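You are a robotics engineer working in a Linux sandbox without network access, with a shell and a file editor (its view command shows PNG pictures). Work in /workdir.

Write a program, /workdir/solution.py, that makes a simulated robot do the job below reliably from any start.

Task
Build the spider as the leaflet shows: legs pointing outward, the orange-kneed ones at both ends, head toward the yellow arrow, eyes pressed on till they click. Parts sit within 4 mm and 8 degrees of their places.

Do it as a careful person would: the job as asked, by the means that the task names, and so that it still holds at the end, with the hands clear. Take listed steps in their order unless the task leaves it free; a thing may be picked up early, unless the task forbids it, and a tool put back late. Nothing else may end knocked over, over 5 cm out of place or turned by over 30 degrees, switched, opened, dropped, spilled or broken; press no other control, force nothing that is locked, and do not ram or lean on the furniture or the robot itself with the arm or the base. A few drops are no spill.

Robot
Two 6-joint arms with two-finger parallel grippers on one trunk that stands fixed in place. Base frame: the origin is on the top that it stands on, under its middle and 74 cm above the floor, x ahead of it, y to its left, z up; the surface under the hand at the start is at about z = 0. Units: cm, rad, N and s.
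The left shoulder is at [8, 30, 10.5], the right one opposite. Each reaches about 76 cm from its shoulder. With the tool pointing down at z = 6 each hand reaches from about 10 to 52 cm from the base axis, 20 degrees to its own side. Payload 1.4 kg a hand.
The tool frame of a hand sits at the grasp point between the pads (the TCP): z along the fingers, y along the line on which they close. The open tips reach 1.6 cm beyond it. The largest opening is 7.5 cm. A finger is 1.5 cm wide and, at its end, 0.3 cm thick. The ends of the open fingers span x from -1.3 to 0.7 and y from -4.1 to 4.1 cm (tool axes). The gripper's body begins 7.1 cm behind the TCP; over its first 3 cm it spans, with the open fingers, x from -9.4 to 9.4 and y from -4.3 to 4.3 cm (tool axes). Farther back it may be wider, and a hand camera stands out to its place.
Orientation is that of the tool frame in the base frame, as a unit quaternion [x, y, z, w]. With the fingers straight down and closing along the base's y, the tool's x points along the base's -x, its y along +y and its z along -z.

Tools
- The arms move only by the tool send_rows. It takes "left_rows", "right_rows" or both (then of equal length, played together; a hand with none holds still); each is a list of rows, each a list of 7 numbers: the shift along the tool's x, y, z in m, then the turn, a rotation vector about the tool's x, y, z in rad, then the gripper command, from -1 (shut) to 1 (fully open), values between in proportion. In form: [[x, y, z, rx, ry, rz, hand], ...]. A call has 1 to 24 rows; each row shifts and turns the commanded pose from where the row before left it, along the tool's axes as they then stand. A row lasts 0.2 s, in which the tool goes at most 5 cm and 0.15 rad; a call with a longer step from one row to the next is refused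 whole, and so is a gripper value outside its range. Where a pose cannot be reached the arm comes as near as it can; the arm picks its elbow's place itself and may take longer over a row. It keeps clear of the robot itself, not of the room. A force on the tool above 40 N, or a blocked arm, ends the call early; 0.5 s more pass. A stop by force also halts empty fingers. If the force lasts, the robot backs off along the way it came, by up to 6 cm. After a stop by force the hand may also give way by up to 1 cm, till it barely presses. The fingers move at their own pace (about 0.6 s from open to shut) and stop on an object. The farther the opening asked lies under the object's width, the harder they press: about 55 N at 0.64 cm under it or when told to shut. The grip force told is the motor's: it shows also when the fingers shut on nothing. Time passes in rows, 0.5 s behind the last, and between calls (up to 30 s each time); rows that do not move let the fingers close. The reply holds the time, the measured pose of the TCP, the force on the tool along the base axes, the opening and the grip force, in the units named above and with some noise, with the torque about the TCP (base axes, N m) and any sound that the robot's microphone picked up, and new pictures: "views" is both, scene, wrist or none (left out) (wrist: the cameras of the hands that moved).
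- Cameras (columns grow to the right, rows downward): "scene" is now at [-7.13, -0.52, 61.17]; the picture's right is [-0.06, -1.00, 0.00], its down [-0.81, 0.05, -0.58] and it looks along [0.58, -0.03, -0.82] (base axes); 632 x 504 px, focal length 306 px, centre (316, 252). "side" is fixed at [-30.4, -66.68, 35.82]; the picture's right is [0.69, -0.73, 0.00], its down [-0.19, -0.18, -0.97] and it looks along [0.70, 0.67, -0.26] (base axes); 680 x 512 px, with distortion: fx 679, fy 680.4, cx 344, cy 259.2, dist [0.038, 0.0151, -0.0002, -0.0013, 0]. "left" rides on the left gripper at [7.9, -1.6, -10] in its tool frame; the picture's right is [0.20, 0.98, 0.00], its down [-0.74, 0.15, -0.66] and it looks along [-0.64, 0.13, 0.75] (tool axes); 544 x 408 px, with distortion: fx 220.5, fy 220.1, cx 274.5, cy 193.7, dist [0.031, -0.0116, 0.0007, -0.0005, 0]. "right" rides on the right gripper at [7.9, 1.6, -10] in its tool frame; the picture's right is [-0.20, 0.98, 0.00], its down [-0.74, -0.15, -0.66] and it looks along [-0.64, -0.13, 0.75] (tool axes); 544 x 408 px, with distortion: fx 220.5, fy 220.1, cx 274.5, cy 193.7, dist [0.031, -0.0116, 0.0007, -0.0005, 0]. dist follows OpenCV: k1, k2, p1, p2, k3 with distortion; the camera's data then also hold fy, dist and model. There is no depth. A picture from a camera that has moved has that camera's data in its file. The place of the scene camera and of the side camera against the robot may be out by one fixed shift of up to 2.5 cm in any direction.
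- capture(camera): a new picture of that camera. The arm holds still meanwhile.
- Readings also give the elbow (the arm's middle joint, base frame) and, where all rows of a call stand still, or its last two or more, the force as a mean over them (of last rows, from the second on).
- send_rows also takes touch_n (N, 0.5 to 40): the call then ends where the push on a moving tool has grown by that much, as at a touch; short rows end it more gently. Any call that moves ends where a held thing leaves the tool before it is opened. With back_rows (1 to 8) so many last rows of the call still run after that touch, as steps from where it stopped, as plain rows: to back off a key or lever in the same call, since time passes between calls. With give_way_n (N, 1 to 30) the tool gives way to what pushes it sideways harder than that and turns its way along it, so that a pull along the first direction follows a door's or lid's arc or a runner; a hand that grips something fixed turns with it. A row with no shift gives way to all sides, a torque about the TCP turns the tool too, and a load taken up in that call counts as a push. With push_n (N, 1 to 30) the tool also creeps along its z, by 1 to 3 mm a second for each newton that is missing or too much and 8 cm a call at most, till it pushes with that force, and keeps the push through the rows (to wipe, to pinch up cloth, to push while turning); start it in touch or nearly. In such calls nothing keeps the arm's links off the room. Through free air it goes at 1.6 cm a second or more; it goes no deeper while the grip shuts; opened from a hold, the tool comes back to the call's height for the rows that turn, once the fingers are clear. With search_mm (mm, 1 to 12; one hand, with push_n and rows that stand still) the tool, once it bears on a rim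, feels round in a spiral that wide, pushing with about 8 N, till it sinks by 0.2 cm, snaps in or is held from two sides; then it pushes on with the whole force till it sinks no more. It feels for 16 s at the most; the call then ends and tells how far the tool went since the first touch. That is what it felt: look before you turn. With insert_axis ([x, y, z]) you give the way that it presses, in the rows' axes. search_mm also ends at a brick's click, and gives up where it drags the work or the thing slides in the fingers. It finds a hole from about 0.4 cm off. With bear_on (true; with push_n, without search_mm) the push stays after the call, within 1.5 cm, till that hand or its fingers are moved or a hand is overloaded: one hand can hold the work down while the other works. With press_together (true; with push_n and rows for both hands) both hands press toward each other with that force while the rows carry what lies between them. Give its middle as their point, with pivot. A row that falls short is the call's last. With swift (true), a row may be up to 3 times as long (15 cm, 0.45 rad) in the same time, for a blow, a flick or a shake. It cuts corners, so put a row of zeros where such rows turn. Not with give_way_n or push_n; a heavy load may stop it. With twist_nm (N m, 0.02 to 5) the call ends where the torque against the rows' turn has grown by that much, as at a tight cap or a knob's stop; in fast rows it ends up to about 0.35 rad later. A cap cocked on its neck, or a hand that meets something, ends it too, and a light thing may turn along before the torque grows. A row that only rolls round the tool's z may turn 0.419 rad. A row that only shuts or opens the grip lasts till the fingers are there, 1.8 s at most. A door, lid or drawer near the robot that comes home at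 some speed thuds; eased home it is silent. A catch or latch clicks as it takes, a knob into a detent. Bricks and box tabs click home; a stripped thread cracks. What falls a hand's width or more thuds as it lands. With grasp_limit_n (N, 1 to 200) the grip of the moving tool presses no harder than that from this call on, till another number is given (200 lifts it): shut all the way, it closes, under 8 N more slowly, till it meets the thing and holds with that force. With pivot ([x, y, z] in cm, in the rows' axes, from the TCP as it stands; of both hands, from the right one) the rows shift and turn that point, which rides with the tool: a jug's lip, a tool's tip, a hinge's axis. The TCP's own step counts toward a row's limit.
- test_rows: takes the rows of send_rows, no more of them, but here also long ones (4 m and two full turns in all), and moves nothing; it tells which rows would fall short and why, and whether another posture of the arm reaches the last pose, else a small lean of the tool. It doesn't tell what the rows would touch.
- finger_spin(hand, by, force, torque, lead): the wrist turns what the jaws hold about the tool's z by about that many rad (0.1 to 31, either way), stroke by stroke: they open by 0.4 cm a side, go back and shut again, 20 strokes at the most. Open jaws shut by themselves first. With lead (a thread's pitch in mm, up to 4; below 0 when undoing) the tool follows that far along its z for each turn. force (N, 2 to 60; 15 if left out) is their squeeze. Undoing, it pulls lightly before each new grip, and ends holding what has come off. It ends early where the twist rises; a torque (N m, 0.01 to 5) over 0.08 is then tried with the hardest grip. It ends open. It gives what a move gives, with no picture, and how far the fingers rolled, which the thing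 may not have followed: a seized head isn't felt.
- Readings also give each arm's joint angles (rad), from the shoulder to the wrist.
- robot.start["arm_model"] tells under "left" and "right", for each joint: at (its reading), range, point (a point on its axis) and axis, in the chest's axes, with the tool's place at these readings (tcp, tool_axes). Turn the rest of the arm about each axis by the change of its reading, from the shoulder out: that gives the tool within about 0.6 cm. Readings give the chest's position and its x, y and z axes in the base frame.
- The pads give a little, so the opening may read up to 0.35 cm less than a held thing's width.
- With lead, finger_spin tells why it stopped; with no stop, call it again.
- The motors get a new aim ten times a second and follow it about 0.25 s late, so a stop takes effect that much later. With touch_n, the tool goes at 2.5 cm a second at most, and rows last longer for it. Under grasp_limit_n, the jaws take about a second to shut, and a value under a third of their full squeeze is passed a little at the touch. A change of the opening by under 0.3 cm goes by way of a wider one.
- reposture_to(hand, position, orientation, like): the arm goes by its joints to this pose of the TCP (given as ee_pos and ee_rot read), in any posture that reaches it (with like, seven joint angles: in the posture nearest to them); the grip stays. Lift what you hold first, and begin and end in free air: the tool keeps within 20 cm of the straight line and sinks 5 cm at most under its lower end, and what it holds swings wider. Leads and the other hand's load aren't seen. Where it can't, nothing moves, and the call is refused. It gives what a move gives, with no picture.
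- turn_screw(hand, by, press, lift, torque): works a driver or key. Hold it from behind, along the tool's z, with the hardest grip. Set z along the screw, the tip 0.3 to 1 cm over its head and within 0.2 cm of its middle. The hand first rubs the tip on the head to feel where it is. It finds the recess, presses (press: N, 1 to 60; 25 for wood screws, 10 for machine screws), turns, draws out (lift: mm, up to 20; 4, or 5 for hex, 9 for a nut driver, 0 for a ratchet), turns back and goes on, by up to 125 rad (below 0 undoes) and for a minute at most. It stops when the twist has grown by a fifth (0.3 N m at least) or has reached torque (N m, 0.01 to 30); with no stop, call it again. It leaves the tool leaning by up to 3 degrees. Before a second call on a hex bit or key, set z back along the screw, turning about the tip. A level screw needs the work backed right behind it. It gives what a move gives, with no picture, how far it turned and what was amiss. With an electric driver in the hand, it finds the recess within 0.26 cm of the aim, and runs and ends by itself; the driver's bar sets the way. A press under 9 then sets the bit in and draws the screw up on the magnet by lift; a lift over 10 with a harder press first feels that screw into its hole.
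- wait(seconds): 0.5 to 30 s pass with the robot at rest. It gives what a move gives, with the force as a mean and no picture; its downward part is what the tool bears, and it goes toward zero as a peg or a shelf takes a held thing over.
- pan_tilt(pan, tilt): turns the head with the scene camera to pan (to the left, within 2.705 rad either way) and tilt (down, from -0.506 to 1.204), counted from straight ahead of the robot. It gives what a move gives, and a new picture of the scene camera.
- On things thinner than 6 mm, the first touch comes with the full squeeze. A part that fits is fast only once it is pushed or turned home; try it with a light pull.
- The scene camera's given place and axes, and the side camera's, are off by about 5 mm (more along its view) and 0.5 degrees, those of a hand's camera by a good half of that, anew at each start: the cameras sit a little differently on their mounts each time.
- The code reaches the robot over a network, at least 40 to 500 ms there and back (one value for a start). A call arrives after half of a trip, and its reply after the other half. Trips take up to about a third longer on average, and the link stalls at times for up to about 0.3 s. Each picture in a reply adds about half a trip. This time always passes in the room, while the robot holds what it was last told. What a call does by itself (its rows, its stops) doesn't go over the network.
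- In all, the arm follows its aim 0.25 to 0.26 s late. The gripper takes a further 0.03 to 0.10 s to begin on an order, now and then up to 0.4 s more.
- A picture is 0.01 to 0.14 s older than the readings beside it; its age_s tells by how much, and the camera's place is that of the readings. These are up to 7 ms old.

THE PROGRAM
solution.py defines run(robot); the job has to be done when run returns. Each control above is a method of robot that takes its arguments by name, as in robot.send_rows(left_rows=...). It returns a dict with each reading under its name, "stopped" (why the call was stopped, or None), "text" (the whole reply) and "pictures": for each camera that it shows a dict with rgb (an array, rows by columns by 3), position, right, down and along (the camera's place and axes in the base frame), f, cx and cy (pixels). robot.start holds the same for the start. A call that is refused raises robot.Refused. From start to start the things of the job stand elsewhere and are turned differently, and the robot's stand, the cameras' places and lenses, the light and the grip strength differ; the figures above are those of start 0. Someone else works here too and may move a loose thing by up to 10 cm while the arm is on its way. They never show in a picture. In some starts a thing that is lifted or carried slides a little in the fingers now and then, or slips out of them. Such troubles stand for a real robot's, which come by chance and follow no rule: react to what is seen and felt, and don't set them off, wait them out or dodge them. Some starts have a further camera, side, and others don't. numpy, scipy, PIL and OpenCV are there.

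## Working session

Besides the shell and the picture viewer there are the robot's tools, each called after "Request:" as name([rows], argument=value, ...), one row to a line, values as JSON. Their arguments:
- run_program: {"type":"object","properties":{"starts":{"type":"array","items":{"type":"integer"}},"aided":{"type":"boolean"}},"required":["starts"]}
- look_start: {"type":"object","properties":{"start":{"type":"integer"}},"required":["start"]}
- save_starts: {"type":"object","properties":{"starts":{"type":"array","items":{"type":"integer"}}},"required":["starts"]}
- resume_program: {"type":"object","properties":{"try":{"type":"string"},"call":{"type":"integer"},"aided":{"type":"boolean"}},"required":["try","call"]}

Start 0 reads:
time: 0.0
left_ee_pos: [39.73, 29.64, 10.97]
left_ee_rot: [0.0, 1.0, -0.003, -0.011]
left_ft_force: [0.1, 0.2, 0.3]
left_wrist_torque: [0.0, 0.01, -0.01]
left_opening: 7.51
left_grip_force: 0.1
left_joint angles: [0.007, 0.449, 0.0, 1.339, 1.377, 1.566, 0.007]
left_elbow: [19.5, 29.92, 34.28]
right_ee_pos: [39.76, -29.68, 11.8]
right_ee_rot: [0.001, 1.0, 0.002, -0.018]
right_ft_force: [0.0, 0.1, -0.1]
right_wrist_torque: [0.0, -0.01, -0.01]
right_opening: 7.51
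right_grip_force: 0.1
right_joint angles: [0.007, 0.466, 0.0, 1.283, 1.429, 1.567, 0.009]
right_elbow: [19.91, -29.89, 34.1]
chest position: [-0.0, -0.0, 10.51]
chest axes: [[1.0, 0.0, 0.0], [0.0, 1.0, 0.0], [0.0, 0.0, 1.0]]
head pan, tilt: [-0.058, 0.955]
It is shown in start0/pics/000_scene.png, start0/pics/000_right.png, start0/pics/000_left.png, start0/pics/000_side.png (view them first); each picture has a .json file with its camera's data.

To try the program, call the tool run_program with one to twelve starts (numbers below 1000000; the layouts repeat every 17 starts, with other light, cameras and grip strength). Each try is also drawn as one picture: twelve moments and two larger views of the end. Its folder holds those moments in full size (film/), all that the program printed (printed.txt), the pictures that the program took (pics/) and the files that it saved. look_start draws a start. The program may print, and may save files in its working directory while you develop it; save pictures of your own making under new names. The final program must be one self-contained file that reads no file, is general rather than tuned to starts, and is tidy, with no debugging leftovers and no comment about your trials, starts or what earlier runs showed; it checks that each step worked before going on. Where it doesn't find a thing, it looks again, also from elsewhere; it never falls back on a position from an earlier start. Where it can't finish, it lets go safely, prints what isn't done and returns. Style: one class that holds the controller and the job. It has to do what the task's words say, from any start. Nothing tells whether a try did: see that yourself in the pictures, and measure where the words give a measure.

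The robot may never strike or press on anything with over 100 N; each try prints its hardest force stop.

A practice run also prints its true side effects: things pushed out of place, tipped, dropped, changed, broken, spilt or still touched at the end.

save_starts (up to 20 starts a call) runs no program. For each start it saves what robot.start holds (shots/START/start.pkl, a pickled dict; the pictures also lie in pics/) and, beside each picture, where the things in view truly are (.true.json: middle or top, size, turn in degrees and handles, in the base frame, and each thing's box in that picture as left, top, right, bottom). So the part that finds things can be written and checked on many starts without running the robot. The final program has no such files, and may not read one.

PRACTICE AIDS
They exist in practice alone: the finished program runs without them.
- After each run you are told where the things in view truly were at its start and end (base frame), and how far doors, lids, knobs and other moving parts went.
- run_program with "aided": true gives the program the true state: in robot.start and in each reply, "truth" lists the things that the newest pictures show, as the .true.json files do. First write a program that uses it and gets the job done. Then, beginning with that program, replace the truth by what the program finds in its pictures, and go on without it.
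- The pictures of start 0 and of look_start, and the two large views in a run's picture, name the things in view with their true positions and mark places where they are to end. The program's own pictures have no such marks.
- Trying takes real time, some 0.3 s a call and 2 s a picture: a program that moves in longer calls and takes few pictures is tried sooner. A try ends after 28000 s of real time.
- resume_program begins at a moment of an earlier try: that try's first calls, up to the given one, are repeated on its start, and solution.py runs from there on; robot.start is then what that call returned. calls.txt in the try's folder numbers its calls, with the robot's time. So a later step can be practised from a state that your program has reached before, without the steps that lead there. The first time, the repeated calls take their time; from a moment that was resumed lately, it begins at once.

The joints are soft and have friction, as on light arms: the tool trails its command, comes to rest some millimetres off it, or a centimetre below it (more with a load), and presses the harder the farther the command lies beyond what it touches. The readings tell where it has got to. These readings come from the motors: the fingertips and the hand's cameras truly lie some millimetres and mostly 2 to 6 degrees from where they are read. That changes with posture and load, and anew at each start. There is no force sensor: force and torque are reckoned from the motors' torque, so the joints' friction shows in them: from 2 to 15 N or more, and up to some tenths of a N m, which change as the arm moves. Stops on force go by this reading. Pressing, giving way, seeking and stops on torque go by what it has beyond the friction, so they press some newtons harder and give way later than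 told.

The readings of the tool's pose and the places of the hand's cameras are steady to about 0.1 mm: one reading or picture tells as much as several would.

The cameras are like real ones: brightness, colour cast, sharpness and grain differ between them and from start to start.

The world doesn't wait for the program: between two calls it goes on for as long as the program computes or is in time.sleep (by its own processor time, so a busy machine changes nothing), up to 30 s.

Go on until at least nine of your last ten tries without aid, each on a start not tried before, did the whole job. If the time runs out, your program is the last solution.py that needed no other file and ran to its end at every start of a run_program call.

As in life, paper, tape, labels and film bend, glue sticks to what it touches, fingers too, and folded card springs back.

```bash
cd /workdir; ls -laR . | head -50; cat start0/pics/*.json; nproc; free -g; python3 -c "import cv2, scipy, numpy; print(cv2.__version__, scipy.__version__, numpy.__version__)"; pip list 2>/dev/null
```

```text
.:
total 16
drwxr-xr-x  4 agent agent 4096 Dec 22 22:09 .
drwxr-xr-x 22 root  root  4096 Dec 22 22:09 ..
drwxr-xr-x  2 agent agent 4096 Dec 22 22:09 pics
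drwxr-xr-x  3 agent agent 4096 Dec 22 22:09 start0

./pics:
total 8
drwxr-xr-x 2 agent agent 4096 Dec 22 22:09 .
drwxr-xr-x 4 agent agent 4096 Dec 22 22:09 ..

./start0:
total 12
drwxr-xr-x 3 agent agent 4096 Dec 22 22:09 .
drwxr-xr-x 4 agent agent 4096 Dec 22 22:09 ..
drwxr-xr-x 2 agent agent 4096 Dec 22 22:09 pics

./start0/pics:
total 1600
drwxr-xr-x 2 agent agent   4096 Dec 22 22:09 .
drwxr-xr-x 3 agent agent   4096 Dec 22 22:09 ..
-rw-r--r-- 1 agent agent    273 Jan  1  1970 000_left.json
-rw-r--r-- 1 agent agent 273095 Jan  1  1970 000_left.png
-rw-r--r-- 1 agent agent    274 Jan  1  1970 000_right.json
-rw-r--r-- 1 agent agent 318828 Jan  1  1970 000_right.png
-rw-r--r-- 1 agent agent    195 Jan  1  1970 000_scene.json
-rw-r--r-- 1 agent agent 533314 Jan  1  1970 000_scene.png
-rw-r--r-- 1 agent agent    274 Jan  1  1970 000_side.json
-rw-r--r-- 1 agent agent 481509 Jan  1  1970 000_side.png
{"position": [32.15, 28.09, 21.2], "right": [-0.2012, 0.9795, -0.0007], "down": [0.7527, 0.1551, 0.6399], "along": [0.6269, 0.1283, -0.7685], "f": 220.5, "cx": 274.5, "cy": 193.7, "fy": 220.1, "dist": [0.031, -0.0116, 0.0007, -0.0005, 0], "model": "radial", "age_s": 0.044}{"position": [32.23, -28.18, 22.19], "right": [0.2058, 0.9786, -0.0032], "down": [0.7608, -0.1579, 0.6295], "along": [0.6155, -0.132, -0.777], "f": 220.5, "cx": 274.5, "cy": 193.7, "fy": 220.1, "dist": [0.031, -0.0116, 0.0007, -0.0005, 0], "model": "radial", "age_s": 0.049}{"position": [-7.13, -0.52, 61.17], "right": [-0.0584, -0.9983, 0.0], "down": [-0.815, 0.0477, -0.5774], "along": [0.5764, -0.0337, -0.8164], "f": 306.2, "cx": 316.0, "cy": 252.0, "age_s": 0.026}{"position": [-30.4, -66.68, 35.82], "right": [0.6884, -0.7253, 0.0], "down": [-0.1856, -0.1762, -0.9667], "along": [0.7011, 0.6655, -0.2559], "f":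 679.0, "cx": 344.0, "cy": 259.2, "fy": 680.4, "dist": [0.038, 0.0151, -0.0002, -0.0013, 0], "model": "radial", "age_s": 0.019}2
               total        used        free      shared  buff/cache   available
Mem:               3           0           3           0           0           3
Swap:              0           0           0
4.12.0 1.16.1 2.3.5
```

View /workdir/start0/pics/000_scene.png

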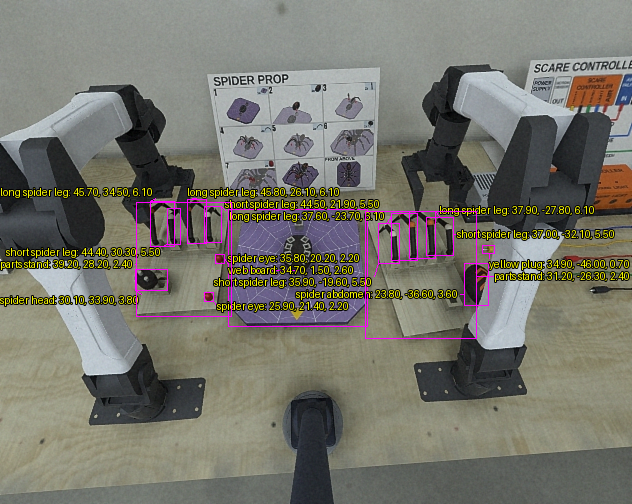

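View /workdir/start0/pics/000_right.png

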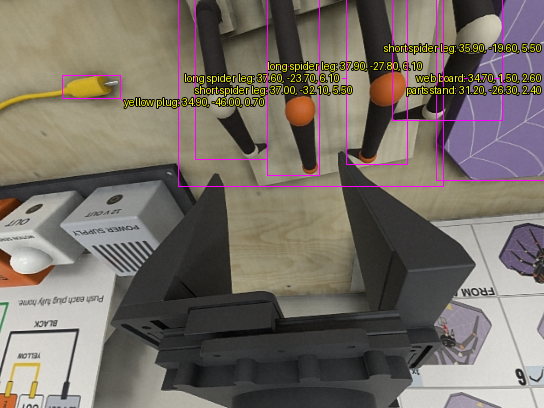

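View /workdir/start0/pics/000_left.png

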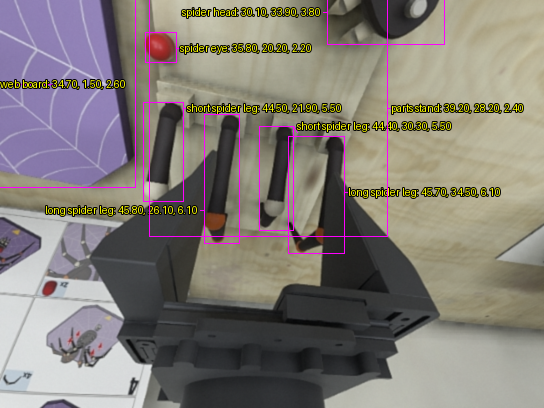

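View /workdir/start0/pics/000_side.png

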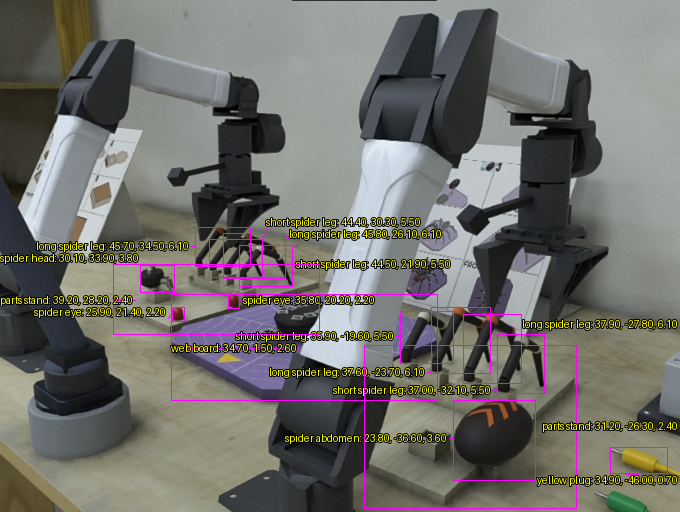

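Request:
save_starts(starts=[0,1,2,3,4,5,6,7,8,9,10,11,12,13,14,15,16])

```text
shots/0: start.pkl, pics/000_scene.true.json, pics/000_right.true.json, pics/000_left.true.json, pics/000_side.true.json
shots/1: start.pkl, pics/000_scene.true.json, pics/000_right.true.json, pics/000_left.true.json, pics/000_side.true.json
shots/2: start.pkl, pics/000_scene.true.json, pics/000_right.true.json, pics/000_left.true.json, pics/000_side.true.json
shots/3: start.pkl, pics/000_scene.true.json, pics/000_right.true.json, pics/000_left.true.json, pics/000_side.true.json
shots/4: start.pkl, pics/000_scene.true.json, pics/000_right.true.json, pics/000_left.true.json, pics/000_side.true.json
shots/5: start.pkl, pics/000_scene.true.json, pics/000_right.true.json, pics/000_left.true.json, pics/000_side.true.json
shots/6: start.pkl, pics/000_scene.true.json, pics/000_right.true.json, pics/000_left.true.json, pics/000_side.true.json
shots/7: start.pkl, pics/000_scene.true.json, pics/000_right.true.json, pics/000_left.true.json, pics/000_side.true.json
shots/8: start.pkl, pics/000_scene.true.json, pics/000_right.true.json, pics/000_left.true.json, pics/000_side.true.json
shots/9: start.pkl, pics/000_scene.true.json, pics/000_right.true.json, pics/000_left.true.json, pics/000_side.true.json
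shots/10: start.pkl, pics/000_scene.true.json, pics/000_right.true.json, pics/000_left.true.json, pics/000_side.true.json
shots/11: start.pkl, pics/000_scene.true.json, pics/000_right.true.json, pics/000_left.true.json, pics/000_side.true.json
shots/12: start.pkl, pics/000_scene.true.json, pics/000_right.true.json, pics/000_left.true.json, pics/000_side.true.json
shots/13: start.pkl, pics/000_scene.true.json, pics/000_right.true.json, pics/000_left.true.json, pics/000_side.true.json
shots/14: start.pkl, pics/000_scene.true.json, pics/000_right.true.json, pics/000_left.true.json, pics/000_side.true.json
shots/15: start.pkl, pics/000_scene.true.json, pics/000_right.true.json, pics/000_left.true.json, pics/000_side.true.json
shots/16: start.pkl, pics/000_scene.true.json, pics/000_right.true.json, pics/000_left.true.json, pics/000_side.true.json
```

```bash
cd /workdir; ls -la shots/0 shots/0/pics; cat shots/0/pics/000_scene.true.json; echo; python3 -c "
import pickle
d=pickle.load(open('shots/0/start.pkl','rb'))
for k,v in d.items():
    if k=='pictures':
        for c,p in v.items(): print(c,{a:(b if a!='rgb' else b.shape) for a,b in p.items()})
    else: print(k,v)
"
```

```text
shots/0:
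total 3272
drwxr-xr-x  3 agent agent    4096 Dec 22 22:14 .
drwxr-xr-x 19 agent agent    4096 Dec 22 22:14 ..
drwxr-xr-x  2 agent agent    4096 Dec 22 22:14 pics
-rw-r--r--  1 agent agent 3337200 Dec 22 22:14 start.pkl

shots/0/pics:
total 1616
drwxr-xr-x 2 agent agent   4096 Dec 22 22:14 .
drwxr-xr-x 3 agent agent   4096 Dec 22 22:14 ..
-rw-r--r-- 1 agent agent    273 Jan  1  1970 000_left.json
-rw-r--r-- 1 agent agent 267139 Jan  1  1970 000_left.png
-rw-r--r-- 1 agent agent   2378 Jan  1  1970 000_left.true.json
-rw-r--r-- 1 agent agent    274 Jan  1  1970 000_right.json
-rw-r--r-- 1 agent agent 320018 Jan  1  1970 000_right.png
-rw-r--r-- 1 agent agent   2348 Jan  1  1970 000_right.true.json
-rw-r--r-- 1 agent agent    195 Jan  1  1970 000_scene.json
-rw-r--r-- 1 agent agent 542781 Jan  1  1970 000_scene.png
-rw-r--r-- 1 agent agent   2613 Jan  1  1970 000_scene.true.json
-rw-r--r-- 1 agent agent    274 Jan  1  1970 000_side.json
-rw-r--r-- 1 agent agent 471281 Jan  1  1970 000_side.png
-rw-r--r-- 1 agent agent   2613 Jan  1  1970 000_side.true.json
{"time_s": 0.0, "things": [{"name": "web board", "centre": [34.7, 1.5, 2.6], "size": [30.0, 32.0, 5.2], "yaw": -93.0, "tilt": 0, "foot_top_z": [0.0, 5.2], "box": [228, 209, 367, 326]}, {"name": "long spider leg", "centre": [37.9, -27.8, 6.1], "size": [14.5, 1.3, 9.8], "yaw": 5.0, "tilt": 0, "foot_top_z": [1.2, 11.0], "box": [409, 211, 435, 258]}, {"name": "long spider leg", "centre": [37.6, -23.7, 6.1], "size": [14.5, 1.3, 9.8], "yaw": 5.0, "tilt": 0, "foot_top_z": [1.2, 11.0], "box": [391, 213, 417, 260]}, {"name": "short spider leg", "centre": [37.0, -32.1, 5.5], "size": [11.8, 1.3, 8.6], "yaw": 5.0, "tilt": 0, "foot_top_z": [1.2, 9.8], "box": [426, 217, 453, 255]}, {"name": "short spider leg", "centre": [35.9, -19.6, 5.5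], "size": [11.8, 1.3, 8.6], "yaw": 5.0, "tilt": 0, "foot_top_z": [1.2, 9.8], "box": [378, 223, 399, 263]}, {"name": "short spider leg", "centre": [44.5, 21.9, 5.5], "size": [11.8, 1.3, 8.6], "yaw": 0.0, "tilt": 0, "foot_top_z": [1.2, 9.8], "box": [204, 206, 221, 242]}, {"name": "short spider leg", "centre": [44.4, 30.3, 5.5], "size": [11.8, 1.3, 8.6], "yaw": 0.0, "tilt": 0, "foot_top_z": [1.2, 9.8], "box": [167, 208, 180, 244]}, {"name": "long spider leg", "centre": [45.8, 26.1, 6.1], "size": [14.5, 1.3, 9.8], "yaw": 0.0, "tilt": 0, "foot_top_z": [1.2, 11.0], "box": [187, 199, 206, 243]}, {"name": "long spider leg", "centre": [45.7, 34.5, 6.1], "size": [14.5, 1.3, 9.8], "yaw": 0.0, "tilt": 0, "foot_top_z": [1.2, 11.0], "box": [150, 201, 174, 246]}, {"name": "spider abdomen", "centre": [23.8, -36.6, 3.6], "size": [5.8, 10.4, 7.3], "yaw": -96.0, "tilt": 0, "foot_top_z": [0.0, 7.3], "box": [464, 263, 488, 305]}, {"name": "spider head", "centre": [30.1, 33.9, 3.8], "size": [4.8, 5.3, 5.2], "yaw": 47.0, "tilt": 0, "foot_top_z": [1.2, 6.4], "box": [135, 269, 167, 290]}, {"name": "spider eye", "centre": [25.9, 21.4, 2.2], "size": [1.7, 1.7, 1.9], "yaw": -53.0, "tilt": 0, "foot_top_z": [1.2, 3.1], "box": [204, 292, 213, 301]}, {"name": "spider eye", "centre": [35.8, 20.2, 2.2], "size": [1.7, 1.7, 1.9], "yaw": 4.0, "tilt": 0, "foot_top_z": [1.2, 3.1], "box": [215, 254, 224, 263]}, {"name": "parts stand", "centre": [39.2, 28.2, 2.4], "size": [17.0, 32.0, 4.8], "yaw": -90.0, "tilt": 0, "foot_top_z": [0.0, 4.8], "box": [136, 202, 231, 316]}, {"name": "parts stand", "centre": [31.2, -26.3, 2.4], "size": [17.0, 32.0, 4.8], "yaw": -85.0, "tilt": 0, "foot_top_z": [0.0, 4.8], "box": [365, 211, 476, 338]}, {"name": "yellow plug", "centre": [34.9, -46.0, 0.7], "size": [1.4, 1.4, 5.4], "yaw":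 176.0, "tilt": 90, "foot_top_z": [0.0, 1.4], "box": [482, 245, 494, 253]}]}
stopped None
text time: 0.0
left_ee_pos: [39.73, 29.64, 10.97]
left_ee_rot: [0.0, 1.0, -0.003, -0.011]
left_ft_force: [0.1, 0.2, 0.3]
left_wrist_torque: [0.0, 0.01, -0.01]
left_opening: 7.51
left_grip_force: 0.1
left_joint angles: [0.007, 0.449, 0.0, 1.339, 1.377, 1.566, 0.007]
left_elbow: [19.5, 29.92, 34.28]
right_ee_pos: [39.76, -29.68, 11.8]
right_ee_rot: [0.001, 1.0, 0.002, -0.018]
right_ft_force: [0.0, 0.1, -0.1]
right_wrist_torque: [0.0, -0.01, -0.01]
right_opening: 7.51
right_grip_force: 0.1
right_joint angles: [0.007, 0.466, 0.0, 1.283, 1.429, 1.567, 0.009]
right_elbow: [19.91, -29.89, 34.1]
chest position: [-0.0, -0.0, 10.51]
chest axes: [[1.0, 0.0, 0.0], [0.0, 1.0, 0.0], [0.0, 0.0, 1.0]]
head pan, tilt: [-0.058, 0.955]
time 0.0
left_ee_pos [39.73, 29.64, 10.97]
left_ee_rot [0.0, 1.0, -0.003, -0.011]
left_ft_force [0.1, 0.2, 0.3]
left_wrist_torque [0.0, 0.01, -0.01]
left_opening 7.51
left_grip_force 0.1
left_joint angles [0.007, 0.449, 0.0, 1.339, 1.377, 1.566, 0.007]
left_elbow [19.5, 29.92, 34.28]
right_ee_pos [39.76, -29.68, 11.8]
right_ee_rot [0.001, 1.0, 0.002, -0.018]
right_ft_force [0.0, 0.1, -0.1]
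right_wrist_torque [0.0, -0.01, -0.01]
right_opening 7.51
right_grip_force 0.1
right_joint angles [0.007, 0.466, 0.0, 1.283, 1.429, 1.567, 0.009]
right_elbow [19.91, -29.89, 34.1]
chest position [-0.0, -0.0, 10.51]
chest axes [[1.0, 0.0, 0.0], [0.0, 1.0, 0.0], [0.0, 0.0, 1.0]]
head pan, tilt [-0.058, 0.955]
scene {'position': array([-7.13, -0.52, 61.17]), 'right': array([-0.0584, -0.9983,  0.    ]), 'down': array([-0.815 ,  0.0477, -0.5774]), 'along': array([ 0.5764, -0.0337, -0.8164]), 'f': 306.2, 'cx': 316.0, 'cy': 252.0, 'age_s': 0.026, 'rgb': (504, 632, 3)}
right {'position': array([ 32.23, -28.18,  22.19]), 'right': array([ 0.2058,  0.9786, -0.0032]), 'down': array([ 0.7608, -0.1579,  0.6295]), 'along': array([ 0.6155, -0.132 , -0.777 ]), 'f': 220.5, 'cx': 274.5, 'cy': 193.7, 'fy': 220.1, 'dist': array([ 0.031 , -0.0116,  0.0007, -0.0005,  0.    ]), 'model': 'radial', 'age_s': 0.049, 'rgb': (408, 544, 3)}
left {'position': array([32.15, 28.09, 21.2 ]), 'right': array([-2.012e-01,  9.795e-01, -7.000e-04]), 'down': array([0.7527, 0.1551, 0.6399]), 'along': array([ 0.6269,  0.1283, -0.7685]), 'f': 220.5, 'cx': 274.5, 'cy': 193.7, 'fy': 220.1, 'dist': array([ 0.031 , -0.0116,  0.0007, -0.0005,  0.    ]), 'model': 'radial', 'age_s': 0.044, 'rgb': (408, 544, 3)}
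side {'position': array([-30.4 , -66.68,  35.82]), 'right': array([ 0.6884, -0.7253,  0.    ]), 'down': array([-0.1856, -0.1762, -0.9667]), 'along': array([ 0.7011,  0.6655, -0.2559]), 'f': 679.0, 'cx': 344.0, 'cy': 259.2, 'fy': 680.4, 'dist': array([ 0.038 ,  0.0151, -0.0002, -0.0013,  0.    ]), 'model': 'radial', 'age_s': 0.019, 'rgb': (512, 680, 3)}
arm_model {'left': {'at': [0.00698, 0.4489, 0.0, 1.33849, 1.37689, 1.56521, 0.00628], 'range': [[-2.58309, 3.01942], [-1.53589, 2.05949], [0.0, 0.0], [0.03491, 3.05433], [-1.53589, 1.53589], [0.03491, 3.10669], [-2.05949, 2.05949]], 'point': [[6.0, 30.0, -4.09], [8.0, 29.98, 0.0], [8.0, 29.98, 0.0], [19.46, 29.9, 23.79], [44.67, 29.73, 24.38], [48.45, 29.71, 16.89], [44.43, 29.71, 13.45]], 'axis': [[0.0, 0.0, -1.0], [0.0069, 1.0, 0.0], [0.0, 0.0, 0.0], [0.0069, 1.0, 0.0], [0.0069, 1.0, 0.0], [0.9997, -0.0069, -0.0227], [0.0228, 0.0055, 0.9997]], 'slides': [False, False, False, False, False, False, False], 'tcp': [39.73, 29.65, 0.46], 'tool_axes': [[-0.9997, 0.0007, 0.0228], [0.0005, 1.0, -0.0055], [-0.0228, -0.0055, -0.9997]]}, 'right': {'at': [0.00628, 0.46583, 0.0, 1.28282, 1.4296, 1.56678, 0.00803], 'range': [[-2.58309, 3.01942], [-1.53589, 2.05949], [0.0, 0.0], [0.03491, 3.05433], [-1.53589, 1.53589], [0.03491, 3.10669], [-2.05949, 2.05949]], 'point': [[6.0, -30.0, -4.09], [8.0, -29.98, 0.0], [8.0, -29.98, 0.0], [19.86, -29.91, 23.59], [45.03, -29.75, 25.16], [48.71, -29.73, 17.62], [44.63, -29.74, 14.24]], 'axis': [[0.0, 0.0, 1.0], [-0.0063, 1.0, 0.0], [0.0, 0.0, 0.0], [-0.0063, 1.0, 0.0], [-0.0063, 1.0, 0.0], [-0.9993, -0.0063, 0.0367], [-0.0367, 0.0038, -0.9993]], 'slides': [False, False, False, False, False, False, False], 'tcp': [39.75, -29.69, 1.31], 'tool_axes': [[-0.9993, 0.0018, 0.0367], [0.0019, 1.0, 0.0037],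 [-0.0367, 0.0038, -0.9993]]}}
```

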